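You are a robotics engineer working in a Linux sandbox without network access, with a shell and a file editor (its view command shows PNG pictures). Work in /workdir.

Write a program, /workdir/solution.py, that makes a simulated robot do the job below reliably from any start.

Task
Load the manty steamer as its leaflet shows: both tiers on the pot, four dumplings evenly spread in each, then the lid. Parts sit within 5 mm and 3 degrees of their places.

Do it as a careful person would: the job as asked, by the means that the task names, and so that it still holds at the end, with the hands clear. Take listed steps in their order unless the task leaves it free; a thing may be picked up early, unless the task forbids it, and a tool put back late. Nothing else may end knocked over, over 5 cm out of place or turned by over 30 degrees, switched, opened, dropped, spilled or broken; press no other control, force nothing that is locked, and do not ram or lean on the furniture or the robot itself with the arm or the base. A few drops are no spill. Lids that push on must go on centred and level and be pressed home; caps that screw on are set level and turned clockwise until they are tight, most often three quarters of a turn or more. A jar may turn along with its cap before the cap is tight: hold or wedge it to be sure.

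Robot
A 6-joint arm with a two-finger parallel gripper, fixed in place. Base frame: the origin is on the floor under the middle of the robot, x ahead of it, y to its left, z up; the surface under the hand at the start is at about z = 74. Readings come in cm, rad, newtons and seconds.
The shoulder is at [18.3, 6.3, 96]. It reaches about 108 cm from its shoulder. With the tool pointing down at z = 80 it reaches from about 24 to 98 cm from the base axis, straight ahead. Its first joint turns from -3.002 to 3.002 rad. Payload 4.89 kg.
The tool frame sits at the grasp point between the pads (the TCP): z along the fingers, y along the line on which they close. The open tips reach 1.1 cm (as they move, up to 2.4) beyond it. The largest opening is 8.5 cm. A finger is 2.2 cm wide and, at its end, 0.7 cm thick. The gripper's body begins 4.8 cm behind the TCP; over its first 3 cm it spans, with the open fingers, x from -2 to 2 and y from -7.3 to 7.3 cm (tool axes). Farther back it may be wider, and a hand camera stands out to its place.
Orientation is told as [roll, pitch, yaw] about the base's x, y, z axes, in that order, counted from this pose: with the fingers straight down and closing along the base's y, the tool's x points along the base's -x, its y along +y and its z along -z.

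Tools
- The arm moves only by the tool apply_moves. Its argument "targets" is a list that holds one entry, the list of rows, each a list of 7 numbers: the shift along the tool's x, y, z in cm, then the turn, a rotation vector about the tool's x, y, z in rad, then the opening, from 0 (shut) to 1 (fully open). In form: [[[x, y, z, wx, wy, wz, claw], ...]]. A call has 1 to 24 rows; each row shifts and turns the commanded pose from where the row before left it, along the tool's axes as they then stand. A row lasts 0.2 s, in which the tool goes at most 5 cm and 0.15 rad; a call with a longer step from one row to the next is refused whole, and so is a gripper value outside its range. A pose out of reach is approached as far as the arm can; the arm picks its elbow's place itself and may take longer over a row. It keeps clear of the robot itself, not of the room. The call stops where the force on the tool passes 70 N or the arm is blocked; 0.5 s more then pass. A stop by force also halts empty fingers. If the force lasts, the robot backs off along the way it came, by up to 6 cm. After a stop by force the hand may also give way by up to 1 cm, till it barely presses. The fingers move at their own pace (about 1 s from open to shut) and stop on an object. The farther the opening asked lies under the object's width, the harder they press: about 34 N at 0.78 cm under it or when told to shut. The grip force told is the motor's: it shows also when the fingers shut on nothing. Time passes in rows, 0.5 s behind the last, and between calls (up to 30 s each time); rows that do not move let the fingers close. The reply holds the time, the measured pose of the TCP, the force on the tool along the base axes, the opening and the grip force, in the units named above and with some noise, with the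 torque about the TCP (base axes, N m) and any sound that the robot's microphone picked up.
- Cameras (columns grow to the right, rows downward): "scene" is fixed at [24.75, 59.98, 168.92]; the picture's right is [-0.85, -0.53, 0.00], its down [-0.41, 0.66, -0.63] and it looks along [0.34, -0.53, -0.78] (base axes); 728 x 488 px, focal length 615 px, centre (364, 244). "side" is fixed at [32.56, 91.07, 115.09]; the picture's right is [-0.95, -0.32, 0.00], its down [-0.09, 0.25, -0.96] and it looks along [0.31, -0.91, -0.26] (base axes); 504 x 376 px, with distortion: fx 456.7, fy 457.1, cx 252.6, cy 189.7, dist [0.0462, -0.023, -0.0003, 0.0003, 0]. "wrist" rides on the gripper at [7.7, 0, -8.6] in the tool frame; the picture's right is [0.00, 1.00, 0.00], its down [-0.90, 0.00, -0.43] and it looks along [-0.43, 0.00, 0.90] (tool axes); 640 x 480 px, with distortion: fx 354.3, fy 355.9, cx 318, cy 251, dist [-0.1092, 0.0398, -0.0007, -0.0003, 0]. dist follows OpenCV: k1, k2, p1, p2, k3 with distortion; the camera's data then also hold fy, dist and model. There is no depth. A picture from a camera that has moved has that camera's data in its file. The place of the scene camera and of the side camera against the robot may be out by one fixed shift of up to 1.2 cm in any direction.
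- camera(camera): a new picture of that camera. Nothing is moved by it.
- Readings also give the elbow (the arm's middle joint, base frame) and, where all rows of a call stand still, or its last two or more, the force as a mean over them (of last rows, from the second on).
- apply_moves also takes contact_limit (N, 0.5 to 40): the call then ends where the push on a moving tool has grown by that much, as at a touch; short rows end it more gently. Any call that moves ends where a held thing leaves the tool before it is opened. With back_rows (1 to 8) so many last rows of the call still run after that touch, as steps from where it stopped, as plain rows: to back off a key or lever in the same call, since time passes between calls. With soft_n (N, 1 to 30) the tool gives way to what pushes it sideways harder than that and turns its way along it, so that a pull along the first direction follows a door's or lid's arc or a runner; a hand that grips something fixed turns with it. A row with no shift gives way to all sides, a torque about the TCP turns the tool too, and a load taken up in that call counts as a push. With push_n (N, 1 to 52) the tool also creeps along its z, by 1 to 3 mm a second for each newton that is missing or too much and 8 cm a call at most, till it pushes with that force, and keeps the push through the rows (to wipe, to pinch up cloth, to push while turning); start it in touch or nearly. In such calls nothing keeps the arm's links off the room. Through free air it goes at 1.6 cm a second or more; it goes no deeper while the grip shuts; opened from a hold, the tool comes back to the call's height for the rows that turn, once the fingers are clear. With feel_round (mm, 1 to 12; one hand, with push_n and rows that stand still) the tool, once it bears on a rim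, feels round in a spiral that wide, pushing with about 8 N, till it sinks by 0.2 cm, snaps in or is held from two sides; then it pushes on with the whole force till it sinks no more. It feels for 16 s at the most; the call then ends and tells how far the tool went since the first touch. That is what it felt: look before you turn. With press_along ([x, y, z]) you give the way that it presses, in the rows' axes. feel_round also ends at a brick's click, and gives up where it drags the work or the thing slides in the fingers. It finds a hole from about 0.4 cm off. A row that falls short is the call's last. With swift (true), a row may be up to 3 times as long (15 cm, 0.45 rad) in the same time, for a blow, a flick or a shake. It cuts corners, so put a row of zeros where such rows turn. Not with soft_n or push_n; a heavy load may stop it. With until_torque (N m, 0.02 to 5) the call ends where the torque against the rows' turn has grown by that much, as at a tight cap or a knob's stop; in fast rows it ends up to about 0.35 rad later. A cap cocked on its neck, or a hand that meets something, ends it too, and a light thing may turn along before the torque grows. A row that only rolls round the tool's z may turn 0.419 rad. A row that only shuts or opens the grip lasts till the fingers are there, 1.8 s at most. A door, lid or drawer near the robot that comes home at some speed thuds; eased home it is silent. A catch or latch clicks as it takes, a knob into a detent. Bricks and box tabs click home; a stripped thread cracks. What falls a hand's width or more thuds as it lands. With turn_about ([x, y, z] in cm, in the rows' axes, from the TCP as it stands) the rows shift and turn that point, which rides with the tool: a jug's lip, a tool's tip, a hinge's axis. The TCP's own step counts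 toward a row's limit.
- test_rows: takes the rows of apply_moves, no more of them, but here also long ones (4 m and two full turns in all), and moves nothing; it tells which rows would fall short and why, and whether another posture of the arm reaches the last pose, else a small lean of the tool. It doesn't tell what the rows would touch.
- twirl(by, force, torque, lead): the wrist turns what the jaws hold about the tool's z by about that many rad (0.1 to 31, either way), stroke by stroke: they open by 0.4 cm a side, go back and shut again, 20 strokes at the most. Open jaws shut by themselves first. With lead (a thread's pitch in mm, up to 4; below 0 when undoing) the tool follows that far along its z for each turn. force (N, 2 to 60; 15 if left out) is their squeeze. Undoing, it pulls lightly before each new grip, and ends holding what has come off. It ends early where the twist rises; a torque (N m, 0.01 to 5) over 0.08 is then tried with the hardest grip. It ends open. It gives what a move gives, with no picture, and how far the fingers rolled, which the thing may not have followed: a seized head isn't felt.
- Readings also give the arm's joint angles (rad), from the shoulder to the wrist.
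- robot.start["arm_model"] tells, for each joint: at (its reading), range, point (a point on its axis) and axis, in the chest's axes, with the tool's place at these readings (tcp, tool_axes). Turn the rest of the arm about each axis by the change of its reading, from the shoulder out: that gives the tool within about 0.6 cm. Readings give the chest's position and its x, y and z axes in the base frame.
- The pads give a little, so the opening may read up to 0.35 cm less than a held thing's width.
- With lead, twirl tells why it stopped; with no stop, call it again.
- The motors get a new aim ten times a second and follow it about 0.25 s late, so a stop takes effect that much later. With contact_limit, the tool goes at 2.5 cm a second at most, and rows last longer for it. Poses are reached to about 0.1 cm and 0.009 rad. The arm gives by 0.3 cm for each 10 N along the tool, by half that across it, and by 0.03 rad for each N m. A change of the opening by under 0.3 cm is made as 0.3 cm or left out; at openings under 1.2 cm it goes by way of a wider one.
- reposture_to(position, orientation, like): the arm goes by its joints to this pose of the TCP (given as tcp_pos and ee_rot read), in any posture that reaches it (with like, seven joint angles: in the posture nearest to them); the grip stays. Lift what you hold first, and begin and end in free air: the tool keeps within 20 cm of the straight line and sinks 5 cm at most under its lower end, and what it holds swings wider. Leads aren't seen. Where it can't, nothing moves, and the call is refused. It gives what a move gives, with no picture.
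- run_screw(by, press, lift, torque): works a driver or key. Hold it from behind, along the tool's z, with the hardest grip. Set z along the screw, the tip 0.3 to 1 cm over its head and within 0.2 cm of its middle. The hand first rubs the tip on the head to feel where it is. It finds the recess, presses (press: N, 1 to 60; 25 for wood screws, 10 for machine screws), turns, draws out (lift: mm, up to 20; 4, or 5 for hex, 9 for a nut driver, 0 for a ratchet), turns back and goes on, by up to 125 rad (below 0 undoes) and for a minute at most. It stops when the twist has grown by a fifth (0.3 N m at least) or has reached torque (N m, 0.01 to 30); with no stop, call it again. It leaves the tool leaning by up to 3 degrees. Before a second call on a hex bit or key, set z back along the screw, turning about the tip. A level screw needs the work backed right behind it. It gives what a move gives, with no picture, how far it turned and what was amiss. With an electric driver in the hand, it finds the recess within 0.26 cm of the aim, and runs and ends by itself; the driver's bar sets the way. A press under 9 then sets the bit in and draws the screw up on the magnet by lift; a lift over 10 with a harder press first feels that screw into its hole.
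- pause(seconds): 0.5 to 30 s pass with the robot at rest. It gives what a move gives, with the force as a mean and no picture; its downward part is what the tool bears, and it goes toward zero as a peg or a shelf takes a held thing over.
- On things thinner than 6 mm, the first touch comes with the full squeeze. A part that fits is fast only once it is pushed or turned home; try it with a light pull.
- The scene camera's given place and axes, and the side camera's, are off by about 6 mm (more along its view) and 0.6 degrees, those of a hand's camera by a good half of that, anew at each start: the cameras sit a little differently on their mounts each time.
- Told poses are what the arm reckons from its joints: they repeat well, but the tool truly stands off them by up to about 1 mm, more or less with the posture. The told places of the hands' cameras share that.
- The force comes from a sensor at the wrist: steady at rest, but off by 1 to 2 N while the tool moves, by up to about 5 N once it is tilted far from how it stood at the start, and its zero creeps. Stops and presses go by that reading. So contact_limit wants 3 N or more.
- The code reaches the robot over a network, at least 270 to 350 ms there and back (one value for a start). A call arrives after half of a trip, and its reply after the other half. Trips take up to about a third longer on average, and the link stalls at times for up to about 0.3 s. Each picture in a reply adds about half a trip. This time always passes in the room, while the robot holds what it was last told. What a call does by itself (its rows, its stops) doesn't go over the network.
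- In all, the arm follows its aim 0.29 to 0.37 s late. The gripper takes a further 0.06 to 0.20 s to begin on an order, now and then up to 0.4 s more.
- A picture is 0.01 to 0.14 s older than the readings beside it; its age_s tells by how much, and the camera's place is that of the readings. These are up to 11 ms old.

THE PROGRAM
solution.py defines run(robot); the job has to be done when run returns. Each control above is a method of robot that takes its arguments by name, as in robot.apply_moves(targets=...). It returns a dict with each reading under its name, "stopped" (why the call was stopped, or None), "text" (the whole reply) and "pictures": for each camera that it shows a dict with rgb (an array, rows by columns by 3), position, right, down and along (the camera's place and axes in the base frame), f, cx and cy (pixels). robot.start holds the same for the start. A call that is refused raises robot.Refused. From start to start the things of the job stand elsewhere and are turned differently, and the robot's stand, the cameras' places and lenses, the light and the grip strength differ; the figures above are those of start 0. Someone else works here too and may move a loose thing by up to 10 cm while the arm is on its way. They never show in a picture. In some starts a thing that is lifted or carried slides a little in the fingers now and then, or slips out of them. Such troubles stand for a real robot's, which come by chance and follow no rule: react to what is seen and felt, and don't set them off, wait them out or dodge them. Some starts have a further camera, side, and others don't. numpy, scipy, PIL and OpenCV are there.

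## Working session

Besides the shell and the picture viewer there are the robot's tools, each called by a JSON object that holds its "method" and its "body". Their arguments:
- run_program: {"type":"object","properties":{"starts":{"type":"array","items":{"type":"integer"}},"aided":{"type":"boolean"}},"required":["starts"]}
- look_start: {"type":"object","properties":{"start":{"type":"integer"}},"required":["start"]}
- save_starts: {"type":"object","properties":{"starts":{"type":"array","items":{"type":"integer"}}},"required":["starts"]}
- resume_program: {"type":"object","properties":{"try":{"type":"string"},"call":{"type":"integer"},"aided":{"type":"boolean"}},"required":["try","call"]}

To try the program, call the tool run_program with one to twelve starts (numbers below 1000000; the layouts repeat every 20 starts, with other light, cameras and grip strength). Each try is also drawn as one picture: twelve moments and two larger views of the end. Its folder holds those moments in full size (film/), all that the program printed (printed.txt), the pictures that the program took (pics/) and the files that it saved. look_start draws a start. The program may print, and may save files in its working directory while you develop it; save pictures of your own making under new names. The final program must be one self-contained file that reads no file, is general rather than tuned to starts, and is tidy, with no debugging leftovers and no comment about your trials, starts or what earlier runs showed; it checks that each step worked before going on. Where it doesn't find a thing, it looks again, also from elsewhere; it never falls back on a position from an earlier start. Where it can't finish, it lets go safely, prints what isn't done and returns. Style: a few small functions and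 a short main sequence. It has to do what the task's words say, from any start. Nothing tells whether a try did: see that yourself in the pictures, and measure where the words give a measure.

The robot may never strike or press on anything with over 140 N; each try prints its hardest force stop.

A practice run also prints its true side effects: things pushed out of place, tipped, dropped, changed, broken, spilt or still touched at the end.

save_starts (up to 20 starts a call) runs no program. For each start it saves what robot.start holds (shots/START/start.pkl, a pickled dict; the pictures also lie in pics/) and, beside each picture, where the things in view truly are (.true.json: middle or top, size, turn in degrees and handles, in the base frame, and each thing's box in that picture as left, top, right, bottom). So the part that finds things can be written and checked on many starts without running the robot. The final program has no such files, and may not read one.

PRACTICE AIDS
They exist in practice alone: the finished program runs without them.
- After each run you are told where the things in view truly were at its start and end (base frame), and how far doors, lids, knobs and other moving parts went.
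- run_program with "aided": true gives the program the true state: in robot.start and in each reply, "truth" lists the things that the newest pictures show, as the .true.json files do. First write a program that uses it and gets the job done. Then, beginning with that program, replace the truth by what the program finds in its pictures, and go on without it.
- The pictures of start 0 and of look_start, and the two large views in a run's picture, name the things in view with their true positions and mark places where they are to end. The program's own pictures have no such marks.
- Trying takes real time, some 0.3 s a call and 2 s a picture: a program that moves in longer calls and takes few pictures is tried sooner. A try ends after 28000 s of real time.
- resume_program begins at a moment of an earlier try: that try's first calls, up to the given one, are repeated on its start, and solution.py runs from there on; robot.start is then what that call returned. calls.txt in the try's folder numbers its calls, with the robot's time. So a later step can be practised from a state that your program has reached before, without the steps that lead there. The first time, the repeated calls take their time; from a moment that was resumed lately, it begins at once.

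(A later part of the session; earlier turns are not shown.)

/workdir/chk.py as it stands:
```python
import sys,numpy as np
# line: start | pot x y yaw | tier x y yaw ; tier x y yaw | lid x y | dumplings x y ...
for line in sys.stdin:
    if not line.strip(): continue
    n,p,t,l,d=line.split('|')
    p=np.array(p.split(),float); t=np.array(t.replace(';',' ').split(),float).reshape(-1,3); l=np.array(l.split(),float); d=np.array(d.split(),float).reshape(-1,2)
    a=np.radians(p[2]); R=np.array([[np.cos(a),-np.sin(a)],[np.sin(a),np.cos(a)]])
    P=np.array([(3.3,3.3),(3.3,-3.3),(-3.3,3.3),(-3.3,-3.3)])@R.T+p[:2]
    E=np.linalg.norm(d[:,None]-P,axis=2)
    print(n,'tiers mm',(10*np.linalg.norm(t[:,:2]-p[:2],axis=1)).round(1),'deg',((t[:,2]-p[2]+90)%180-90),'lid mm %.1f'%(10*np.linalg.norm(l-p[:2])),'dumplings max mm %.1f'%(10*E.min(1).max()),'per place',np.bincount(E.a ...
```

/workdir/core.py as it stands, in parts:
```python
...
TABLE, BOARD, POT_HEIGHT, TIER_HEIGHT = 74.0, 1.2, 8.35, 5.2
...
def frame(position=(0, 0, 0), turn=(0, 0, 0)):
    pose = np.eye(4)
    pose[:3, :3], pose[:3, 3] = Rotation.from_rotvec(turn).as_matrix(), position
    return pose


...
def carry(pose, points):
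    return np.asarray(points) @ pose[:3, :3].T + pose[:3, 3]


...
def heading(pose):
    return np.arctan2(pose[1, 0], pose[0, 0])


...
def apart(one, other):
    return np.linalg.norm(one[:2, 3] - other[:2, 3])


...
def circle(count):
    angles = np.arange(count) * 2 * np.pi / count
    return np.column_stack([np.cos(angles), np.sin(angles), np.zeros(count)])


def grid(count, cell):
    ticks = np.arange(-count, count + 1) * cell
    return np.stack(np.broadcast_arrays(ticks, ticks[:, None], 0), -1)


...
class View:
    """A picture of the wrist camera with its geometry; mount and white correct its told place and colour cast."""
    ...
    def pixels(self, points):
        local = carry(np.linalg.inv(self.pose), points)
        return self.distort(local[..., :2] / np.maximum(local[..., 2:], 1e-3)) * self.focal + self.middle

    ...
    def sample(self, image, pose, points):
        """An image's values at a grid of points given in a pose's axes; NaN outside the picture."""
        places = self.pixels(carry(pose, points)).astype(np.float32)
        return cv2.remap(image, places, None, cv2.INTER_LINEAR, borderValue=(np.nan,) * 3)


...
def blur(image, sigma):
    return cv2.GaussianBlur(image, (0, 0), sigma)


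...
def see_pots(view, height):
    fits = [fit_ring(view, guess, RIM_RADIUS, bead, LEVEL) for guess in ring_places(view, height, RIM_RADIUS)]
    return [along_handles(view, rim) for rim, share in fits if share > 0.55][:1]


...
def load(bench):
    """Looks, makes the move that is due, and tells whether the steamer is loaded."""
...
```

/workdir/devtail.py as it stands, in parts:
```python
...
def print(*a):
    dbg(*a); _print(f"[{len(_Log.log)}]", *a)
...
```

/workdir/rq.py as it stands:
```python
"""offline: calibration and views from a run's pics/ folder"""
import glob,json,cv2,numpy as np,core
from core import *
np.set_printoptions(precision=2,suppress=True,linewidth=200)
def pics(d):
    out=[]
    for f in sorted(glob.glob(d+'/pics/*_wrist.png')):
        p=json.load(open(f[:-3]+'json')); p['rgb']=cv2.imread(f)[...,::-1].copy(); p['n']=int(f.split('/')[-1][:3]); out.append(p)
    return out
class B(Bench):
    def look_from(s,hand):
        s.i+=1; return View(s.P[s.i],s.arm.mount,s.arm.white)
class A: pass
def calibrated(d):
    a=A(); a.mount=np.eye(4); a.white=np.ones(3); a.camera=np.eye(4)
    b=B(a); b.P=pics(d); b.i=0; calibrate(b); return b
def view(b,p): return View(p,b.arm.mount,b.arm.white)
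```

{"method": "run_program", "body": {"starts": [410,411,412,413,414,415,416,417,418,419]}}

```text
start 410: the program ran to its end; ended at 562 s after 294 calls; force stops 0; side effects: none; picture: runs/041_start410/film.png
truly, at the start (base frame, cm): steamer pot middle [70.9, -7.2, 78.2], turned 178.0 degrees; steamer tier middle [56.4, 18.6, 76.8], turned -94.0 degrees; frozen dumpling middle [57.4, -26.9, 76.9], turned 92.0 degrees; frozen dumpling middle [57.7, -34.3, 76.9], turned 139.0 degrees; frozen dumpling middle [57.9, -41.7, 76.9], turned -174.0 degrees; frozen dumpling middle [63.8, -54.2, 75.7], turned 143.0 degrees; steamer tier middle [81.2, 16.0, 76.8], turned -171.0 degrees; frozen dumpling middle [49.4, -21.9, 76.3], turned 116.0 degrees; frozen dumpling middle [49.9, -34.5, 76.9], turned -33.0 degrees; frozen dumpling middle [50.1, -41.9, 76.9], turned 14.0 degrees; frozen dumpling middle [56.2, -48.7, 76.9], turned -70.0 degrees; steamer lid middle [81.1, -32.6, 76.9], turned -116.0 degrees; dumpling board middle [53.9, -38.1, 74.6], turned -88.0 degrees
truly, at the end (base frame, cm): steamer pot middle [70.9, -7.2, 78.2], turned 178.0 degrees; steamer tier middle [71.0, -7.1, 88.9], turned 177.0 degrees; frozen dumpling middle [74.3, -4.2, 83.6], turned 176.0 degrees; frozen dumpling middle [74.2, -10.6, 83.6], turned 139.0 degrees; frozen dumpling middle [67.7, -3.8, 83.6], turned -154.0 degrees; frozen dumpling middle [67.6, -10.5, 83.6], turned 62.0 degrees; steamer tier middle [71.1, -7.2, 84.3], turned 178.0 degrees; frozen dumpling middle [74.2, -10.7, 88.2], turned 144.0 degrees; frozen dumpling middle [74.3, -4.1, 88.2], turned 55.0 degrees; frozen dumpling middle [67.8, -3.8, 88.2], turned 17.0 degrees; frozen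 dumpling middle [67.7, -10.5, 88.2], turned 175.0 degrees; steamer lid middle [71.0, -7.1, 93.6], turned -118.0 degrees
truly, parts that move: light switch rocker turns from -7 (shut) to 7 (open) degrees: 7 at the start, 7 to 7 on the way, 7 at the end
Setback: the dumpling does not show where it was.
Setback: the dumpling has slipped out of the fingers.

start 411: the program ran to its end; ended at 449 s after 219 calls; force stops 0; side effects: none; picture: runs/041_start411/film.png
truly, at the start (base frame, cm): steamer pot middle [64.2, -8.1, 78.2], turned -92.0 degrees; steamer tier middle [51.1, 18.1, 76.8], turned -93.0 degrees; frozen dumpling middle [54.9, -27.2, 76.9], turned 22.0 degrees; frozen dumpling middle [53.0, -35.4, 76.9], turned 136.0 degrees; frozen dumpling middle [52.8, -42.8, 76.9], turned -177.0 degrees; frozen dumpling middle [51.8, -55.5, 76.3], turned 8.0 degrees; steamer tier middle [74.2, 19.7, 76.8], turned -90.0 degrees; frozen dumpling middle [48.0, -28.0, 76.9], turned 174.0 degrees; frozen dumpling middle [42.6, -35.8, 76.9], turned 74.0 degrees; frozen dumpling middle [45.0, -42.6, 76.9], turned 11.0 degrees; frozen dumpling middle [43.1, -55.1, 76.4], turned 26.0 degrees; steamer lid middle [74.2, -37.0, 76.9], turned 45.0 degrees; dumpling board middle [49.0, -39.0, 74.6], turned -91.0 degrees
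truly, at the end (base frame, cm): steamer pot middle [64.2, -8.1, 78.2], turned -92.0 degrees; steamer tier middle [64.3, -8.0, 84.3], turned -92.0 degrees; frozen dumpling middle [61.1, -4.7, 83.6], turned -59.0 degrees; frozen dumpling middle [60.8, -11.1, 83.6], turned -131.0 degrees; frozen dumpling middle [67.4, -11.5, 83.6], turned 174.0 degrees; frozen dumpling middle [60.8, -11.3, 88.2], turned -39.0 degrees; steamer tier middle [64.2, -8.1, 88.9], turned -92.0 degrees; frozen dumpling middle [67.8, -4.8, 83.6], turned -96.0 degrees; frozen dumpling middle [61.0, -4.7, 88.2], turned 85.0 degrees; frozen dumpling middle [67.6, -4.8, 88.2], turned 112.0 degrees; frozen dumpling middle [67.3, -11.5, 88.2], turned 73.0 degrees; steamer lid middle [64.2, -8.1, 93.6], turned 45.0 degrees
truly, parts that move: pink bun box right outer wall turns from 90 (shut) to 0 (open) degrees: 0 at the start, 0 to 0 on the way, 0 at the end; light switch rocker turns from -7 (shut) to 7 (open) degrees: 7 at the start, 7 to 7 on the way, 7 at the end; pink bun box left inner wall turns from 90 (shut) to 0 (open) degrees: 0 at the start, 0 to 0 on the way, 0 at the end; pink bun box left wall top turns from 90 (shut) to 0 (open) degrees: 0 at the start, 0 to 0 on the way, 0 at the end

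start 412: the program ran to its end; ended at 514 s after 255 calls; force stops 0; side effects: none; picture: runs/041_start412/film.png
truly, at the start (base frame, cm): steamer pot middle [53.0, -23.7, 78.2], turned -93.0 degrees; steamer tier middle [42.6, 3.8, 76.8], turned -92.0 degrees; frozen dumpling middle [44.6, -42.4, 76.9], turned 90.0 degrees; frozen dumpling middle [46.6, -48.5, 76.9], turned -173.0 degrees; frozen dumpling middle [44.6, -57.2, 76.9], turned -176.0 degrees; frozen dumpling middle [50.3, -64.4, 76.3], turned 138.0 degrees; steamer tier middle [65.8, 3.7, 76.8], turned -81.0 degrees; frozen dumpling middle [34.7, -37.1, 76.3], turned -162.0 degrees; frozen dumpling middle [34.5, -46.1, 76.9], turned 147.0 degrees; frozen dumpling middle [36.8, -57.2, 76.9], turned 12.0 degrees; frozen dumpling middle [36.8, -64.6, 76.9], turned 59.0 degrees; steamer lid middle [61.8, -48.6, 76.9], turned 100.0 degrees; bun box leaflet middle [91.4, -41.0, 88.3], turned -90.0 degrees; dumpling board middle [40.7, -53.5, 74.6], turned -90.0 degrees
truly, at the end (base frame, cm): steamer pot middle [53.0, -23.7, 78.2], turned -93.0 degrees; steamer tier middle [52.9, -23.6, 84.3], turned -93.0 degrees; frozen dumpling middle [49.7, -20.2, 83.6], turned 100.0 degrees; frozen dumpling middle [56.3, -20.6, 83.6], turned -72.0 degrees; frozen dumpling middle [56.0, -27.2, 83.6], turned 174.0 degrees; frozen dumpling middle [49.4, -26.8, 88.2], turned 0.0 degrees; steamer tier middle [52.8, -23.6, 88.9], turned -93.0 degrees; frozen dumpling middle [55.9, -27.3, 88.2], turned -138.0 degrees; frozen dumpling middle [49.5, -26.8, 83.6], turned 77.0 degrees; frozen dumpling middle [49.7, -20.3, 88.2], turned 32.0 degrees; frozen dumpling middle [56.4, -20.6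, 88.2], turned 171.0 degrees; steamer lid middle [52.7, -23.7, 93.6], turned 127.0 degrees
truly, parts that move: pink bun box right front ear turns from 90 (shut) to 0 (open) degrees: -0 at the start, -0 to -0 on the way, -0 at the end; light switch rocker turns from -7 (shut) to 7 (open) degrees: 7 at the start, 7 to 7 on the way, 7 at the end; pink bun box left inner wall turns from 90 (shut) to 0 (open) degrees: 0 at the start, 0 to 0 on the way, 0 at the end; pink bun box left outer wall turns from 90 (shut) to 0 (open) degrees: 0 at the start, 0 to 0 on the way, 0 at the end; pink bun box front wall turns from 90 (shut) to 0 (open) degrees: 0 at the start, 0 to 0 on the way, 0 at the end
Setback: the dumpling does not show where it was.

start 413: the program ran to its end; ended at 490 s after 238 calls; force stops 0; side effects: none; picture: runs/041_start413/film.png
truly, at the start (base frame, cm): steamer pot middle [64.7, -13.3, 78.2], turned 2.0 degrees; steamer tier middle [46.4, 13.7, 76.8], turned -93.0 degrees; frozen dumpling middle [49.6, -32.4, 76.9], turned 90.0 degrees; frozen dumpling middle [49.6, -39.8, 76.9], turned 137.0 degrees; frozen dumpling middle [49.6, -47.2, 76.9], turned -176.0 degrees; frozen dumpling middle [50.5, -58.0, 76.9], turned 34.0 degrees; steamer tier middle [67.9, 12.7, 76.8], turned -88.0 degrees; frozen dumpling middle [36.4, -32.2, 76.3], turned 129.0 degrees; frozen dumpling middle [41.8, -39.8, 76.9], turned -35.0 degrees; frozen dumpling middle [39.6, -47.9, 76.9], turned 160.0 degrees; frozen dumpling middle [39.6, -56.9, 76.9], turned -155.0 degrees; steamer lid middle [66.5, -39.0, 76.9], turned -178.0 degrees
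truly, at the end (base frame, cm): steamer pot middle [64.7, -13.3, 78.2], turned 2.0 degrees; steamer tier middle [64.7, -13.3, 88.9], turned -178.0 degrees; frozen dumpling middle [67.8, -9.9, 83.6], turned -171.0 degrees; frozen dumpling middle [68.1, -16.5, 83.6], turned 154.0 degrees; frozen dumpling middle [61.2, -10.2, 83.6], turned -155.0 degrees; frozen dumpling middle [61.3, -10.3, 88.2], turned 12.0 degrees; steamer tier middle [64.7, -13.3, 84.3], turned 3.0 degrees; frozen dumpling middle [61.6, -16.8, 83.6], turned -175.0 degrees; frozen dumpling middle [67.8, -10.0, 88.2], turned -105.0 degrees; frozen dumpling middle [68.1, -16.5, 88.2], turned -171.0 degrees; frozen dumpling middle [61.5, -16.7, 88.2], turned -35.0 degrees; steamer lid middle [64.6, -13.2, 93.6], turned -146.0 degrees
truly, parts that move: pink bun box right front ear turns from 90 (shut) to 0 (open) degrees: -0 at the start, -0 to -0 on the way, -0 at the end
Setback: the fingers have missed the dumpling.

start 414: the program ran to its end; ended at 534 s after 254 calls; force stops 0; side effects: none; picture: runs/041_start414/film.png
truly, at the start (base frame, cm): steamer pot middle [50.7, -14.0, 78.2], turned -91.0 degrees; steamer tier middle [35.2, 14.0, 76.8], turned -88.0 degrees; frozen dumpling middle [40.6, -30.6, 76.9], turned -172.0 degrees; frozen dumpling middle [39.6, -39.8, 76.9], turned 137.0 degrees; frozen dumpling middle [39.6, -47.2, 76.9], turned -176.0 degrees; frozen dumpling middle [41.0, -60.2, 76.3], turned 43.0 degrees; steamer tier middle [58.2, 14.2, 76.8], turned -94.0 degrees; frozen dumpling middle [28.4, -26.9, 76.2], turned 24.0 degrees; frozen dumpling middle [31.8, -39.8, 76.9], turned -35.0 degrees; frozen dumpling middle [28.3,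 -47.1, 76.9], turned 71.0 degrees; frozen dumpling middle [30.6, -57.9, 76.9], turned 149.0 degrees; steamer lid middle [60.1, -43.7, 76.9], turned -50.0 degrees; dumpling board middle [35.7, -43.5, 74.6], turned -90.0 degrees; bun box leaflet middle [86.4, -31.0, 88.3], turned -90.0 degrees
truly, at the end (base frame, cm): steamer pot middle [50.7, -14.0, 78.2], turned -91.0 degrees; steamer tier middle [50.8, -13.9, 88.9], turned -91.0 degrees; frozen dumpling middle [54.0, -17.3, 83.6], turned -172.0 degrees; frozen dumpling middle [47.4, -16.9, 83.6], turned -132.0 degrees; frozen dumpling middle [47.6, -10.4, 83.6], turned -155.0 degrees; frozen dumpling middle [47.4, -17.0, 88.2], turned -6.0 degrees; steamer tier middle [50.9, -13.9, 84.3], turned -91.0 degrees; frozen dumpling middle [47.5, -10.5, 88.2], turned 65.0 degrees; frozen dumpling middle [54.0, -10.6, 83.6], turned -98.0 degrees; frozen dumpling middle [54.0, -17.3, 88.2], turned 101.0 degrees; frozen dumpling middle [54.2, -10.4, 88.2], turned -93.0 degrees; steamer lid middle [50.7, -14.0, 93.6], turned -21.0 degrees
truly, parts that move: light switch rocker turns from -7 (shut) to 7 (open) degrees: 7 at the start, 7 to 7 on the way, 7 at the end; pink bun box right front ear turns from 90 (shut) to 0 (open) degrees: -0 at the start, -0 to -0 on the way, -0 at the end; pink bun box front wall turns from 90 (shut) to 0 (open) degrees: 0 at the start, 0 to 0 on the way, 0 at the end
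Setback: the dumpling does not show where it was.

start 415: the program ran to its end; ended at 467 s after 236 calls; force stops 0; side effects: none; picture: runs/041_start415/film.png
truly, at the start (base frame, cm): steamer pot middle [52.9, -24.3, 78.2], turned -91.0 degrees; steamer tier middle [41.9, 3.0, 76.8], turned -81.0 degrees; frozen dumpling middle [46.3, -41.5, 76.9], turned 139.0 degrees; frozen dumpling middle [44.6, -49.8, 76.9], turned 137.0 degrees; frozen dumpling middle [44.6, -57.2, 76.9], turned -176.0 degrees; frozen dumpling middle [48.0, -64.4, 76.9], turned -36.0 degrees; steamer tier middle [69.1, 3.7, 76.8], turned -85.0 degrees; frozen dumpling middle [37.3, -38.6, 76.9], turned -39.0 degrees; frozen dumpling middle [36.8, -49.8, 76.9], turned -35.0 degrees; frozen dumpling middle [36.8, -57.2, 76.9], turned 12.0 degrees; frozen dumpling middle [32.9, -69.7, 76.3], turned 143.0 degrees; steamer lid middle [65.3, -50.2, 76.9], turned 17.0 degrees; steamer leaflet middle [91.4, 6.0, 88.3], turned -90.0 degrees; checked towel middle [46.9, 27.2, 76.0], its own corners [[43.9, 34.1, 74.1], [56.3, 29.1, 74.1], [58.5, 19.7, 74.1], [36.6, 25.2, 74.2]], 22% lying open
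truly, at the end (base frame, cm): steamer pot middle [52.9, -24.3, 78.2], turned -91.0 degrees; steamer tier middle [52.9, -24.3, 84.3], turned -91.0 degrees; frozen dumpling middle [49.6, -21.0, 83.6], turned 57.0 degrees; frozen dumpling middle [56.3, -21.0, 83.6], turned 48.0 degrees; frozen dumpling middle [49.6, -27.6, 83.6], turned -96.0 degrees; frozen dumpling middle [49.5, -27.6, 88.2], turned -106.0 degrees; steamer tier middle [52.9, -24.3, 88.9], turned -91.0 degrees; frozen dumpling middle [49.7, -21.1, 88.2], turned -30.0 degrees; frozen dumpling middle [56.1, -27.7, 83.6], turned -15.0 degrees; frozen dumpling middle [56.2, -27.8, 88.2], turned 32.0 degrees; frozen dumpling middle [56.4, -21.0, 88.2], turned -59.0 degrees; steamer lid middle [52.9, -24.4, 93.6], turned 47.0 degrees

start 416: the program ran to its end; ended at 449 s after 222 calls; force stops 0; side effects: none; picture: runs/041_start416/film.png
truly, at the start (base frame, cm): steamer pot middle [56.8, -20.0, 78.2], turned -90.0 degrees; steamer tier middle [47.2, 7.5, 76.8], turned -89.0 degrees; frozen dumpling middle [53.6, -36.4, 76.9], turned 178.0 degrees; frozen dumpling middle [50.5, -43.6, 76.9], turned 2.0 degrees; frozen dumpling middle [51.9, -56.5, 76.9], turned 1.0 degrees; frozen dumpling middle [52.2, -62.9, 76.9], turned 100.0 degrees; steamer tier middle [69.8, 8.2, 76.8], turned -91.0 degrees; frozen dumpling middle [36.6, -33.4, 76.3], turned 160.0 degrees; frozen dumpling middle [41.8, -44.8, 76.9], turned -35.0 degrees; frozen dumpling middle [41.8, -52.2, 76.9], turned 12.0 degrees; frozen dumpling middle [36.1, -61.8, 76.3], turned -121.0 degrees; steamer lid middle [68.9, -44.6, 76.9], turned -94.0 degrees; dumpling board middle [45.7, -48.5, 74.6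], turned -90.0 degrees
truly, at the end (base frame, cm): steamer pot middle [56.8, -20.0, 78.2], turned -90.0 degrees; steamer tier middle [56.7, -20.0, 84.3], turned -107.0 degrees; frozen dumpling middle [54.5, -15.9, 83.6], turned -152.0 degrees; frozen dumpling middle [60.8, -17.7, 83.6], turned 93.0 degrees; frozen dumpling middle [59.0, -24.1, 83.6], turned 2.0 degrees; frozen dumpling middle [54.4, -16.0, 88.2], turned 109.0 degrees; steamer tier middle [56.7, -20.0, 88.9], turned -106.0 degrees; frozen dumpling middle [60.7, -17.7, 88.2], turned 49.0 degrees; frozen dumpling middle [52.6, -22.0, 88.2], turned 55.0 degrees; frozen dumpling middle [52.6, -22.2, 83.6], turned 112.0 degrees; frozen dumpling middle [58.9, -24.0, 88.2], turned 165.0 degrees; steamer lid middle [56.6, -19.9, 93.6], turned -80.0 degrees
truly, parts that move: pink bun box left front ear turns from 90 (shut) to 0 (open) degrees: -0 at the start, -0 to -0 on the way, -0 at the end; pink bun box right front ear turns from 90 (shut) to 0 (open) degrees: -0 at the start, -0 to -0 on the way, -0 at the end

start 417: the program ran to its end; ended at 645 s after 328 calls; force stops 0; side effects: none; picture: runs/041_start417/film.png
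truly, at the start (base frame, cm): steamer pot middle [63.0, -29.4, 78.2], turned -91.0 degrees; steamer tier middle [47.2, -2.3, 76.8], turned -88.0 degrees; frozen dumpling middle [48.9, -47.0, 76.9], turned 91.0 degrees; frozen dumpling middle [49.1, -54.4, 76.9], turned 138.0 degrees; frozen dumpling middle [49.7, -62.8, 76.9], turned -91.0 degrees; frozen dumpling middle [51.2, -71.6, 76.9], turned -176.0 degrees; steamer tier middle [68.0, -2.5, 76.8], turned -90.0 degrees; frozen dumpling middle [41.1, -47.2, 76.9], turned -81.0 degrees; frozen dumpling middle [41.3, -54.6, 76.9], turned -34.0 degrees; frozen dumpling middle [41.4, -62.0, 76.9], turned 13.0 degrees; frozen dumpling middle [41.6, -69.4, 76.9], turned 60.0 degrees; steamer lid middle [71.2, -58.6, 76.9], turned -118.0 degrees; checked towel middle [51.9, 22.2, 76.0], its own corners [[48.9, 29.1, 74.1], [61.3, 24.2, 74.1], [63.5, 14.7, 74.1], [41.6, 20.2, 74.2]], 22% lying open; steamer leaflet middle [87.7, 3.8, 88.3], turned -91.0 degrees
truly, at the end (base frame, cm): steamer pot middle [63.0, -29.4, 78.2], turned -91.0 degrees; steamer tier middle [63.1, -29.5, 88.9], turned -91.0 degrees; frozen dumpling middle [59.8, -26.1, 83.6], turned 172.0 degrees; frozen dumpling middle [66.4, -32.8, 88.2], turned 145.0 degrees; frozen dumpling middle [66.4, -32.8, 83.6], turned -81.0 degrees; frozen dumpling middle [66.4, -26.1, 88.2], turned 125.0 degrees; steamer tier middle [63.1, -29.5, 84.3], turned -91.0 degrees; frozen dumpling middle [66.4, -26.3, 83.6], turned -141.0 degrees; frozen dumpling middle [59.8, -32.7, 83.6], turned 127.0 degrees; frozen dumpling middle [59.8, -26.2, 88.2], turned 33.0 degrees; frozen dumpling middle [59.8, -32.7, 88.2], turned 180.0 degrees; steamer lid middle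 [63.0, -29.4, 93.6], turned -88.0 degrees
truly, parts that move: light switch rocker turns from -7 (shut) to 7 (open) degrees: 7 at the start, 7 to 7 on the way, 7 at the end; pink bun box left inner wall turns from 90 (shut) to 0 (open) degrees: 0 at the start, 0 to 0 on the way, 0 at the end; pink bun box left wall top turns from 90 (shut) to 0 (open) degrees: 0 at the start, 0 to 0 on the way, 0 at the end; pink bun box right front ear turns from 90 (shut) to 0 (open) degrees: -0 at the start, -0 to -0 on the way, -0 at the end; pink bun box left front ear turns from 90 (shut) to 0 (open) degrees: -0 at the start, -0 to -0 on the way, -0 at the end
Setback: the dumpling has slipped out of the fingers.
Setback: the tier has slipped out of the fingers.
Setback: the tier has slipped out of the fingers.
Setback: the dumpling has slipped out of the fingers.

start 418: the program ran to its end; ended at 495 s after 251 calls; force stops 0; side effects: none; picture: runs/041_start418/film.png
truly, at the start (base frame, cm): steamer pot middle [58.3, -8.3, 78.2], turned -92.0 degrees; steamer tier middle [45.1, 18.1, 76.8], turned -90.0 degrees; frozen dumpling middle [52.6, -26.3, 76.9], turned 150.0 degrees; frozen dumpling middle [43.2, -35.1, 76.9], turned 125.0 degrees; frozen dumpling middle [49.6, -42.2, 76.9], turned -176.0 degrees; frozen dumpling middle [44.8, -52.3, 76.9], turned -98.0 degrees; steamer tier middle [69.2, 19.8, 76.8], turned -95.0 degrees; frozen dumpling middle [38.7, -21.7, 76.2], turned -128.0 degrees; frozen dumpling middle [40.3, -43.3, 76.9], turned -167.0 degrees; frozen dumpling middle [52.7, -49.4, 76.9], turned -107.0 degrees; frozen dumpling middle [35.9, -52.7, 76.2], turned 105.0 degrees; steamer lid middle [71.0, -37.3,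 76.9], turned -137.0 degrees; dumpling board middle [45.7, -38.5, 74.6], turned -90.0 degrees
truly, at the end (base frame, cm): steamer pot middle [58.3, -8.3, 78.2], turned -92.0 degrees; steamer tier middle [58.4, -8.3, 84.3], turned -92.0 degrees; frozen dumpling middle [61.6, -11.7, 83.6], turned 69.0 degrees; frozen dumpling middle [61.9, -5.0, 83.6], turned -135.0 degrees; frozen dumpling middle [55.1, -4.9, 83.6], turned -166.0 degrees; frozen dumpling middle [55.1, -11.4, 88.2], turned 1.0 degrees; steamer tier middle [58.5, -8.2, 88.9], turned -92.0 degrees; frozen dumpling middle [55.0, -11.5, 83.6], turned -5.0 degrees; frozen dumpling middle [61.9, -5.0, 88.2], turned -67.0 degrees; frozen dumpling middle [61.6, -11.6, 88.2], turned -126.0 degrees; frozen dumpling middle [55.2, -4.9, 88.2], turned 56.0 degrees; steamer lid middle [58.5, -8.3, 93.6], turned -138.0 degrees
truly, parts that move: light switch rocker turns from -7 (shut) to 7 (open) degrees: 7 at the start, 7 to 7 on the way, 7 at the end

start 419: the program ran to its end; ended at 457 s after 226 calls; force stops 0; side effects: none; picture: runs/041_start419/film.png
truly, at the start (base frame, cm): steamer pot middle [66.6, -25.8, 78.2], turned 100.0 degrees; steamer tier middle [47.0, 2.5, 76.8], turned -90.0 degrees; frozen dumpling middle [49.6, -38.8, 76.9], turned -133.0 degrees; frozen dumpling middle [48.0, -49.3, 76.9], turned -16.0 degrees; frozen dumpling middle [49.6, -57.2, 76.9], turned -176.0 degrees; frozen dumpling middle [52.3, -68.2, 76.9], turned -19.0 degrees; steamer tier middle [68.0, 2.5, 76.8], turned -90.0 degrees; frozen dumpling middle [36.3, -42.4, 76.3], turned -71.0 degrees; frozen dumpling middle [38.4, -50.9, 76.9], turned 64.0 degrees; frozen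 dumpling middle [40.4, -59.4, 76.9], turned -77.0 degrees; frozen dumpling middle [36.5, -68.4, 76.3], turned -101.0 degrees; steamer lid middle [67.9, -54.6, 76.9], turned -168.0 degrees
truly, at the end (base frame, cm): steamer pot middle [66.6, -25.8, 78.2], turned 100.0 degrees; steamer tier middle [66.5, -25.7, 88.9], turned -80.0 degrees; frozen dumpling middle [70.4, -28.6, 83.6], turned -114.0 degrees; frozen dumpling middle [63.9, -29.4, 83.6], turned 104.0 degrees; frozen dumpling middle [62.7, -23.0, 83.6], turned -146.0 degrees; frozen dumpling middle [69.2, -22.0, 88.2], turned -79.0 degrees; steamer tier middle [66.5, -25.7, 84.3], turned -80.0 degrees; frozen dumpling middle [69.3, -21.9, 83.6], turned 161.0 degrees; frozen dumpling middle [70.3, -28.5, 88.2], turned 95.0 degrees; frozen dumpling middle [63.8, -29.4, 88.2], turned 52.0 degrees; frozen dumpling middle [62.8, -23.0, 88.2], turned 5.0 degrees; steamer lid middle [66.4, -25.7, 93.6], turned -159.0 degrees; bun box leaflet middle [96.4, -41.0, 88.3], turned -90.0 degrees
truly, parts that move: pink bun box left inner wall turns from 90 (shut) to 0 (open) degrees: 0 at the start, 0 to 0 on the way, 0 at the end; pink bun box left outer wall turns from 90 (shut) to 0 (open) degrees: 0 at the start, 0 to 0 on the way, 0 at the end; pink bun box right front ear turns from 90 (shut) to 0 (open) degrees: -0 at the start, -0 to -0 on the way, -0 at the end; pink bun box right outer wall turns from 90 (shut) to 0 (open) degrees: 0 at the start, 0 to 0 on the way, 0 at the end; pink bun box right inner wall turns from 90 (shut) to 0 (open) degrees: 0 at the start, 0 to 0 on the way, 0 at the end; pink bun box left front ear turns from 90 (shut) to 0 (open) degrees: -0 at the start, -0 to -0 on the way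, -0 at the end
```

```bash
cd /workdir && python3 chk.py <<'E'
410|70.9 -7.2 178|71.0 -7.1 177;71.1 -7.2 178|71.0 -7.1|74.3 -4.2 74.2 -10.6 67.7 -3.8 67.6 -10.5 74.2 -10.7 74.3 -4.1 67.8 -3.8 67.7 -10.5
411|64.2 -8.1 -92|64.3 -8.0 -92;64.2 -8.1 -92|64.2 -8.1|61.1 -4.7 60.8 -11.1 67.4 -11.5 60.8 -11.3 67.8 -4.8 61.0 -4.7 67.6 -4.8 67.3 -11.5
412|53.0 -23.7 -93|52.9 -23.6 -93;52.8 -23.6 -93|52.7 -23.7|49.7 -20.2 56.3 -20.6 56.0 -27.2 49.4 -26.8 55.9 -27.3 49.5 -26.8 49.7 -20.3 56.4 -20.6
413|64.7 -13.3 2|64.7 -13.3 -178;64.7 -13.3 3|64.6 -13.2|67.8 -9.9 68.1 -16.5 61.2 -10.2 61.3 -10.3 61.6 -16.8 67.8 -10.0 68.1 -16.5 61.5 -16.7
414|50.7 -14.0 -91|50.8 -13.9 -91;50.9 -13.9 -91|50.7 -14.0|54.0 -17.3 47.4 -16.9 47.6 -10.4 47.4 -17.0 47.5 -10.5 54.0 -10.6 54.0 -17.3 54.2 -10.4
415|52.9 -24.3 -91|52.9 -24.3 -91;52.9 -24.3 -91|52.9 -24.4|49.6 -21.0 56.3 -21.0 49.6 -27.6 49.5 -27.6 49.7 -21.1 56.1 -27.7 56.2 -27.8 56.4 -21.0
416|56.8 -20.0 -90|56.7 -20.0 -107;56.7 -20.0 -106|56.6 -19.9|54.5 -15.9 60.8 -17.7 59.0 -24.1 54.4 -16.0 60.7 -17.7 52.6 -22.0 52.6 -22.2 58.9 -24.0
417|63.0 -29.4 -91|63.1 -29.5 -91;63.1 -29.5 -91|63.0 -29.4|59.8 -26.1 66.4 -32.8 66.4 -32.8 66.4 -26.1 66.4 -26.3 59.8 -32.7 59.8 -26.2 59.8 -32.7
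418|58.3 -8.3 -92|58.4 -8.3 -92;58.5 -8.2 -92|58.5 -8.3|61.6 -11.7 61.9 -5.0 55.1 -4.9 55.1 -11.4 55.0 -11.5 61.9 -5.0 61.6 -11.6 55.2 -4.9
419|66.6 -25.8 100|66.5 -25.7 -80;66.5 -25.7 -80|66.4 -25.7|70.4 -28.6 63.9 -29.4 62.7 -23.0 69.2 -22.0 69.3 -21.9 70.3 -28.5 63.8 -29.4 62.8 -23.0
E
cat > t25.py <<'E'
from rq import *
b=calibrated('runs/041_start416')
ims=[]
for p in b.P[1:18]:
    v=view(b,p); r=see_pots(v,b.table+POT_HEIGHT)
    if r and apart(r[0],frame((56.8,-20,0)))<2:
        print(p['n'],r[0][:3,3],np.degrees(heading(r[0])),v.eye)
        im=v.rgb[...,::-1].astype(np.uint8).copy()
        for x,y in v.pixels(carry(r[0],circle(120)*10.9-(0,0,1.05))): cv2.circle(im,(int(x),int(y)),1,(0,255,0),-1)
        for x,y in v.pixels(carry(r[0],circle(2)*10.9-(0,0,1.05))): cv2.circle(im,(int(x),int(y)),3,(0,0,255),-1)
        ims.append(im)
cv2.imwrite('v/a.png',cv2.resize(np.hstack(ims[-2:]),None,fx=1.5,fy=1.5))
E
python3 t25.py
```

```text
410 tiers mm [1.4 2. ] deg [-1.  0.] lid mm 1.4 dumplings max mm 2.4 per place [2 2 2 2]
411 tiers mm [1.4 0. ] deg [0. 0.] lid mm 0.0 dumplings max mm 2.2 per place [2 2 2 2]
412 tiers mm [1.4 2.2] deg [0. 0.] lid mm 3.0 dumplings max mm 2.6 per place [2 2 2 2]
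413 tiers mm [0. 0.] deg [0. 1.] lid mm 1.4 dumplings max mm 1.8 per place [2 2 2 2]
414 tiers mm [1.4 2.2] deg [0. 0.] lid mm 0.0 dumplings max mm 3.9 per place [2 2 2 2]
415 tiers mm [0. 0.] deg [0. 0.] lid mm 1.0 dumplings max mm 1.6 per place [2 2 2 2]
416 tiers mm [1. 1.] deg [-17. -16.] lid mm 2.2 dumplings max mm 15.8 per place [2 2 2 2]
417 tiers mm [1.4 1.4] deg [0. 0.] lid mm 0.0 dumplings max mm 1.7 per place [2 2 2 2]
418 tiers mm [1.  2.2] deg [0. 0.] lid mm 2.0 dumplings max mm 2.3 per place [2 2 2 2]
419 tiers mm [1.4 1.4] deg [0. 0.] lid mm 2.2 dumplings max mm 2.5 per place [2 2 2 2]
2 [ 56.45 -19.8   82.43] 115.49999999999999 [ 40.68  12.26 126.44]
5 [ 56.57 -19.79  82.43] 89.00000000000001 [ 40.65 -17.72 126.57]
7 [ 56.69 -19.79  82.43] 89.99999999999999 [ 40.57 -47.75 126.59]
24 [ 56.45 -19.83  82.43] 115.49999999999999 [ 40.67  12.36 126.55]
27 [ 56.55 -19.83  82.43] 89.5 [ 40.59 -17.71 126.63]
29 [ 56.67 -19.78  82.43] 90.5 [ 40.76 -47.62 126.57]
32 [ 56.63 -19.81  82.43] 73.50000000000001 [ 51.33 -17.7  109.28]
```

View /workdir/v/a.png

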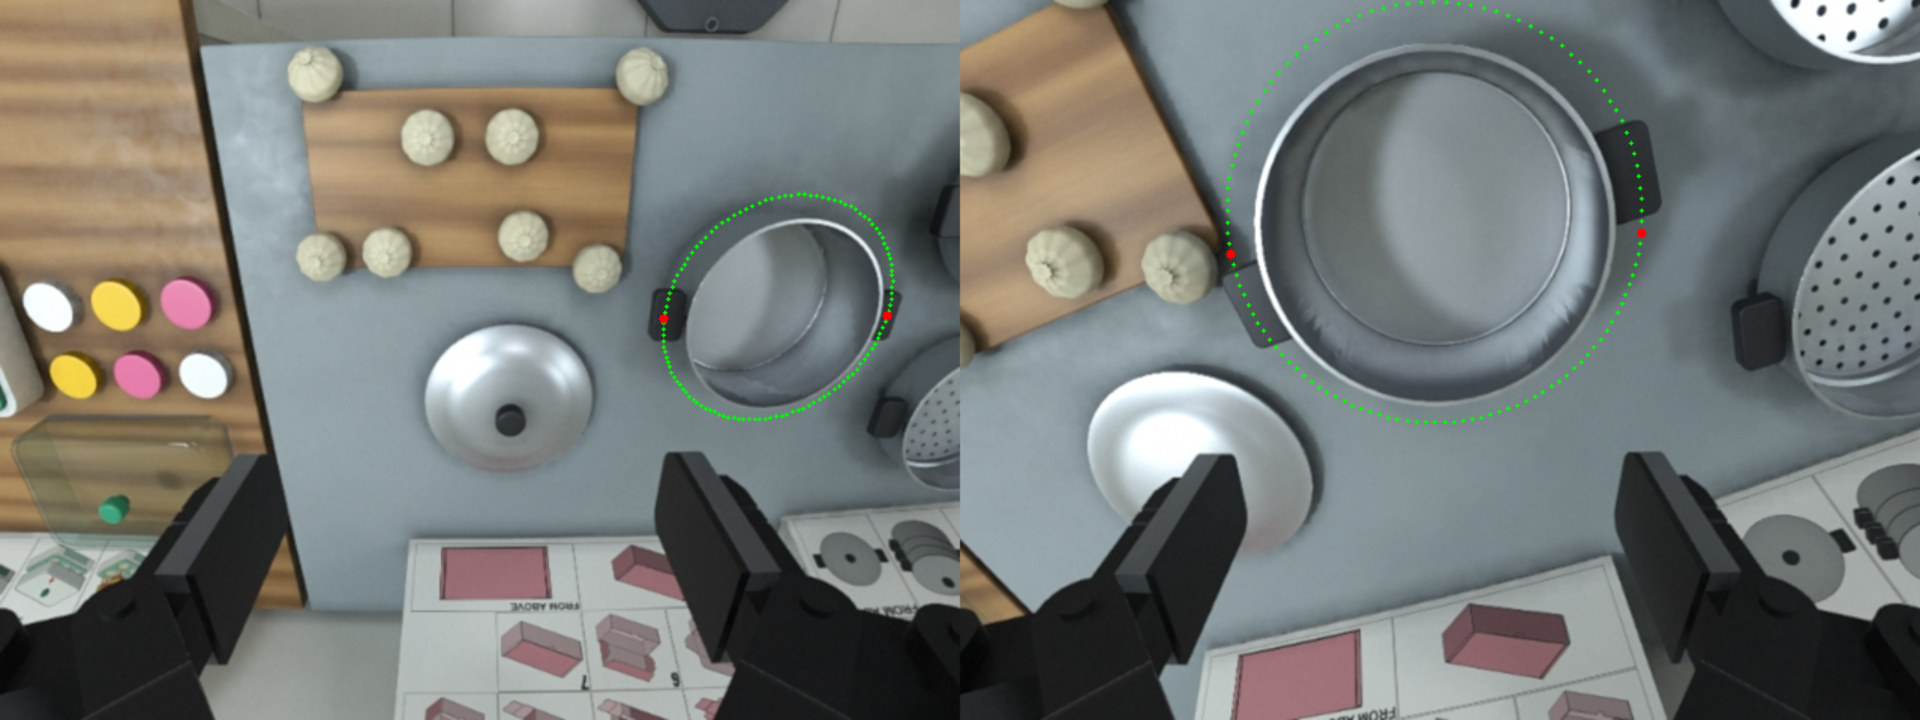

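```bash
cd /workdir && ls runs | cut -c1-3 | uniq -c | tr '\n' ' '; cat > t26.py <<'E'
import sys,pickle,os
os.environ['OMP_NUM_THREADS']='1'
import rq
from rq import *
cv2.setNumThreads(1)
from multiprocessing import Pool
def pics(d):
    out=[]
    for f in sorted(glob.glob(d+'/pics/*_wrist.png'))[:22]:
        p=json.load(open(f[:-3]+'json')); p['rgb']=cv2.imread(f)[...,::-1].copy(); p['n']=int(f.split('/')[-1][:3]); p['file']=f; out.append(p)
    return out
rq.pics=pics
def work(d):
    try: b=calibrated(d)
    except Exception as e: return []
    if not b.known[Stack]: return []
    out=[]
    for p in b.P[b.i-2:b.i+2]:
        v=view(b,p); r=see_pots(v,b.table+POT_HEIGHT)
        if r and apart(r[0],b.known[Stack][0])<2:
            out.append(dict(run=d,n=p['n'],file=p['file'],mount=b.arm.mount,white=b.arm.white,rim=r[0],close=v.eye[2]<115))
    return out
if __name__=='__main__':
    seen={}
    for d in sorted(glob.glob('runs/0*')):
        if int(d[5:8])>=12 and len(glob.glob(d+'/pics/*_wrist.png'))>30: seen[d.split('start')[1]]=d
    ds=sorted(seen.values()); print(len(ds),flush=True)
    with Pool(2) as pool: r=sum(pool.map(work,ds,1),[])
    pickle.dump(r,open('pots.pkl','wb')); print(len(r),len({e['run'] for e in r}),sum(e['close'] for e in r))
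E
time python3 t26.py
```

```text
      1 002       1 003       1 004       1 005      12 006       1 007       1 008      12 009       1 011       8 012       4 013       1 014      10 015       4 016       4 017       4 018       1 019       1 020       1 021       6 022      12 023       1 024       6 025       6 026       8 027      12 028      10 029      10 030       1 031       1 032       1 033       1 034       1 035       1 036       1 037       4 038      10 039       2 040      10 041 114
Still running in the background as job /tmp/bash_jobs.1000/f0b7099bc952 (pid 12388).
```

```bash
cat /tmp/bash_jobs.1000/f0b7099bc952/stdout | tail -3; cat /tmp/bash_jobs.1000/f0b7099bc952/stderr | tail; ls /tmp/bash_jobs.1000/f0b7099bc952; ps aux | grep t26 | head
```

```text
      1 002       1 003       1 004       1 005      12 006       1 007       1 008      12 009       1 011       8 012       4 013       1 014      10 015       4 016       4 017       4 018       1 019       1 020       1 021       6 022      12 023       1 024       6 025       6 026       8 027      12 028      10 029      10 030       1 031       1 032       1 033       1 034       1 035       1 036       1 037       4 038      10 039       2 040      10 041 114
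pid
stderr
stdout
waiter
agent    12677  0.0  0.0   4320  2684 ?        S    22:44   0:00 grep t26
```

```bash
cd /workdir; tail -2 /tmp/bash_jobs.1000/f0b7099bc952/stdout | cut -c1-200 | tail -1; cat /tmp/bash_jobs.1000/f0b7099bc952/stderr | tail -5; ls /tmp/bash_jobs.1000/f0b7099bc952; ls -la pots.pkl; pgrep -af t26
```

```text
447 113 113

real	20m2.838s
user	38m39.263s
sys	0m17.044s
pid
rc
stderr
stdout
waiter
-rw-r--r-- 1 agent agent 146875 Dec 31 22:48 pots.pkl
```

```bash
cd /workdir && cat > t27.py <<'E'
import pickle
from rq import *
R=pickle.load(open('pots.pkl','rb'))
def load(e):
    p=json.load(open(e['file'][:-3]+'json')); p['rgb']=cv2.imread(e['file'])[...,::-1].copy(); return View(p,e['mount'],e['white'])
if __name__=='__main__':
    C=[e for e in R if e['close']]
    pts=grid(80,0.04)+(10.5,0,0)
    rows=[]
    for z in (-0.5,-0.8,-1.05,-1.3):
        acc=[];g=[]
        for e in C:
            v=load(e)
            for h in (0,np.pi):
                pl=v.sample(v.grey,e['rim']@frame(turn=(0,0,h)),pts+(0,0,z))
                a,b=np.gradient(blur(pl,1)); m=np.hypot(a,b)/0.04
                acc.append(pl-np.nanmedian(pl)); g.append(m/(m+0.5))
        A,G=np.nanmean(acc,0),np.nanmean(g,0)
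        print(z,'side profile peak y',[round(float((np.argmax(G[s,75:95].mean(1))+o-80)*0.04),2) for s,o in ((slice(0,80),0),(slice(80,161),80))],G[:,75:95].mean(1).max().round(2),'end x',round(10.5+(np.argmax(G[55:105,90:].mean(0))+10)*0.04,2),G[55:105,90:].mean(0).max().round(2))
        rows.append(np.vstack([np.clip(128+200*A,0,255),np.clip(G*330,0,255)]))
    cv2.imwrite('v/a.png',cv2.resize(np.hstack(rows).astype(np.uint8),None,fx=2.5,fy=2.5))
E
python3 t27.py
```

```text
-0.5 side profile peak y [-2.24, 2.2] 0.66 end x 11.54 0.75
-0.8 side profile peak y [-2.28, 2.32] 0.79 end x 11.66 0.82
-1.05 side profile peak y [-2.28, 2.32] 0.8 end x 11.78 0.84
-1.3 side profile peak y [-2.4, 2.4] 0.84 end x 11.86 0.85
```

View /workdir/v/a.png

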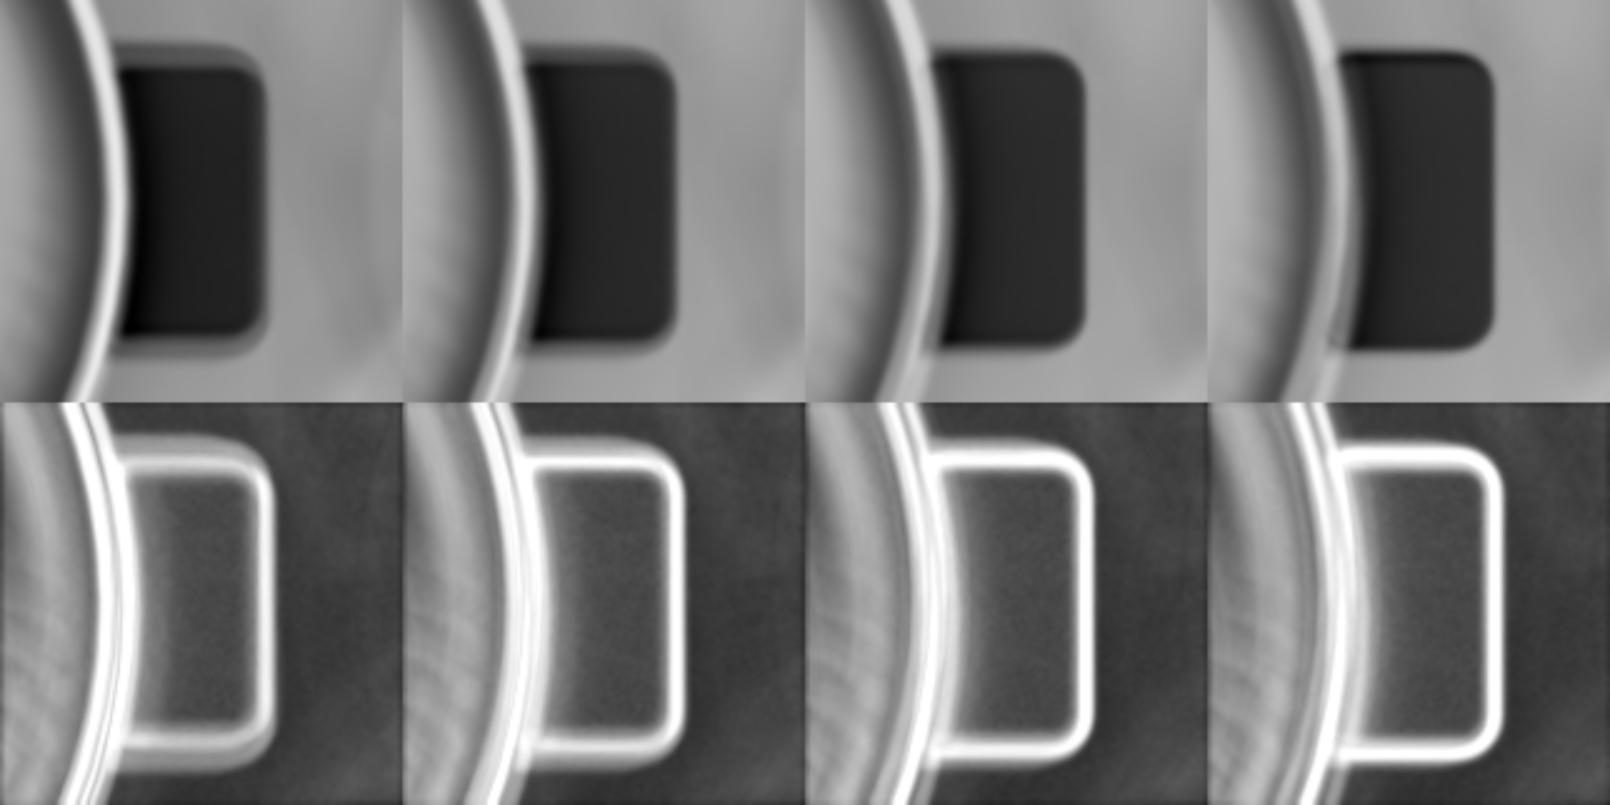

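```bash
cd /workdir && cat > t28.py <<'E'
from t27 import *
OUT=np.array([(x,s*2.4,0,s) for s in (-1,1) for x in np.arange(9.9,11.4,0.2)]+[(11.86,y,1,0) for y in np.arange(-1.8,1.9,0.3)])
def steps(v,rim,d):
    turns=np.exp(1j*np.arange(720)*np.pi/360)[:,None]
    def side(by):
        z=turns*((OUT[:,:2]+by*OUT[:,2:])@(1,1j))
        return v.sample(blur(v.grey,0.8),rim,np.stack([z.real,z.imag,np.full(z.shape,-1.3)],-1))
    return np.nan_to_num(side(d)-side(-d))
def oldscore(v,rim):
    points = circle(720)[:, None] * np.array([[10.6], [10.9], [11.2]]) - (0, 0, 1.05)
    band = v.sample(v.grey, rim, points).mean(1)
    dark = np.clip(np.nan_to_num(np.nanmedian(band) - band), 0, 0.6)
    handle = np.interp(np.abs(np.arange(-50, 51)), (20, 30), (1, -1))
    return correlate1d(dark[:360] + dark[360:], handle, mode="wrap")
D=[]
for e in R:
    v=load(e); rim=frame(e['rim'][:3,3])
    D.append((oldscore(v,rim),{d:steps(v,rim,d).astype(np.float32) for d in (0.1,0.15,0.2)}))
pickle.dump(D,open('/tmp/potsteps.pkl','wb'))
E
python3 t28.py; cat > t29.py <<'E'
import pickle,numpy as np
from scipy.ndimage import gaussian_filter1d as gf
R=pickle.load(open('pots.pkl','rb')); D=pickle.load(open('/tmp/potsteps.pkl','rb'))
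def fold(s): s=s.mean(1); return gf(s[:360]+s[360:],1,mode='wrap')/2
M={'old':lambda o,s:o}
for d in (0.1,0.15,0.2):
  for c in (0.05,0.15):
    M[f'abs {d} {c}']=lambda o,s,d=d,c=c:fold(np.abs(s[d])/(np.abs(s[d])+c))
    M[f'sig {d} {c}']=lambda o,s,d=d,c=c:fold(s[d]/(np.abs(s[d])+c))
    M[f'pos {d} {c}']=lambda o,s,d=d,c=c:fold(np.clip(s[d]/(2*c),0,1))
S={k:np.array([f(*x) for x in D]) for k,f in M.items()}
runs=np.array([e['run'] for e in R]); close=np.array([e['close'] for e in R])
truth=np.zeros(len(R))
for r in set(runs): truth[runs==r]=S['pos 0.15 0.15'][runs==r].sum(0).argmax()
for k,s in S.items():
    err=((s.argmax(1)-truth+180)%360-180)/2
    far=np.abs((np.arange(360)-truth[:,None]+180)%360-180)>8
    base=np.median(s,1)
    ratio=(np.where(far,s,-9).max(1)-base)/(np.where(~far,s,-9).max(1)-base)
    print(f'{k:15s} close: max err {np.abs(err[close]).max():5.1f} rms {np.sqrt(np.mean(np.minimum(err[close]**2,9))):.2f} worst rivals {np.sort(ratio[close])[-3:].round(2)} | far: wrong {np.sum(np.abs(err[~close])>3)} of {np.sum(~close)} worst {np.sort(ratio[~close])[-3:].round(2)}')
E
python3 t29.py
```

```text
old             close: max err  16.5 rms 0.43 worst rivals [0.85 0.88 1.09] | far: wrong 80 of 334 worst [   16.82    25.61 12450.86]
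abs 0.1 0.05    close: max err   0.5 rms 0.28 worst rivals [0.48 0.49 0.5 ] | far: wrong 12 of 334 worst [1.18 1.19 1.69]
sig 0.1 0.05    close: max err   0.5 rms 0.22 worst rivals [0.51 0.52 0.54] | far: wrong 107 of 334 worst [   24.34   214.54 14216.17]
pos 0.1 0.05    close: max err   0.5 rms 0.20 worst rivals [0.47 0.48 0.49] | far: wrong 32 of 334 worst [2.03 2.25 2.61]
abs 0.1 0.15    close: max err   0.5 rms 0.26 worst rivals [0.44 0.45 0.45] | far: wrong 1 of 334 worst [0.95 0.98 1.19]
sig 0.1 0.15    close: max err   0.5 rms 0.21 worst rivals [0.5 0.5 0.5] | far: wrong 88 of 334 worst [19.46 26.64 28.56]
pos 0.1 0.15    close: max err   0.5 rms 0.20 worst rivals [0.47 0.47 0.49] | far: wrong 35 of 334 worst [1.88 2.05 3.33]
abs 0.15 0.05   close: max err   0.5 rms 0.24 worst rivals [0.54 0.54 0.56] | far: wrong 18 of 334 worst [1.44 1.48 2.06]
sig 0.15 0.05   close: max err   0.5 rms 0.21 worst rivals [0.54 0.55 0.59] | far: wrong 111 of 334 worst [ 50.27  84.43 123.32]
pos 0.15 0.05   close: max err   0.5 rms 0.24 worst rivals [0.49 0.51 0.54] | far: wrong 44 of 334 worst [2.77 3.31 4.62]
abs 0.15 0.15   close: max err   0.5 rms 0.24 worst rivals [0.46 0.46 0.46] | far: wrong 4 of 334 worst [1.01 1.03 1.33]
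sig 0.15 0.15   close: max err   0.5 rms 0.19 worst rivals [0.51 0.52 0.53] | far: wrong 89 of 334 worst [10.78 11.6  15.79]
pos 0.15 0.15   close: max err   0.5 rms 0.23 worst rivals [0.48 0.48 0.49] | far: wrong 27 of 334 worst [1.87 1.89 2.89]
abs 0.2 0.05    close: max err   0.5 rms 0.23 worst rivals [0.6  0.61 0.61] | far: wrong 20 of 334 worst [1.73 1.85 2.46]
sig 0.2 0.05    close: max err   0.5 rms 0.23 worst rivals [0.59 0.59 0.62] | far: wrong 109 of 334 worst [ 27.97  33.95 611.12]
pos 0.2 0.05    close: max err   0.5 rms 0.27 worst rivals [0.57 0.57 0.61] | far: wrong 55 of 334 worst [3.68 4.45 7.3 ]
abs 0.2 0.15    close: max err   0.5 rms 0.22 worst rivals [0.51 0.51 0.52] | far: wrong 6 of 334 worst [1.15 1.16 1.51]
sig 0.2 0.15    close: max err   0.5 rms 0.19 worst rivals [0.54 0.54 0.56] | far: wrong 91 of 334 worst [ 9.8  52.62 85.61]
pos 0.2 0.15    close: max err   0.5 rms 0.21 worst rivals [0.48 0.48 0.49] | far: wrong 28 of 334 worst [1.73 1.83 2.78]
```

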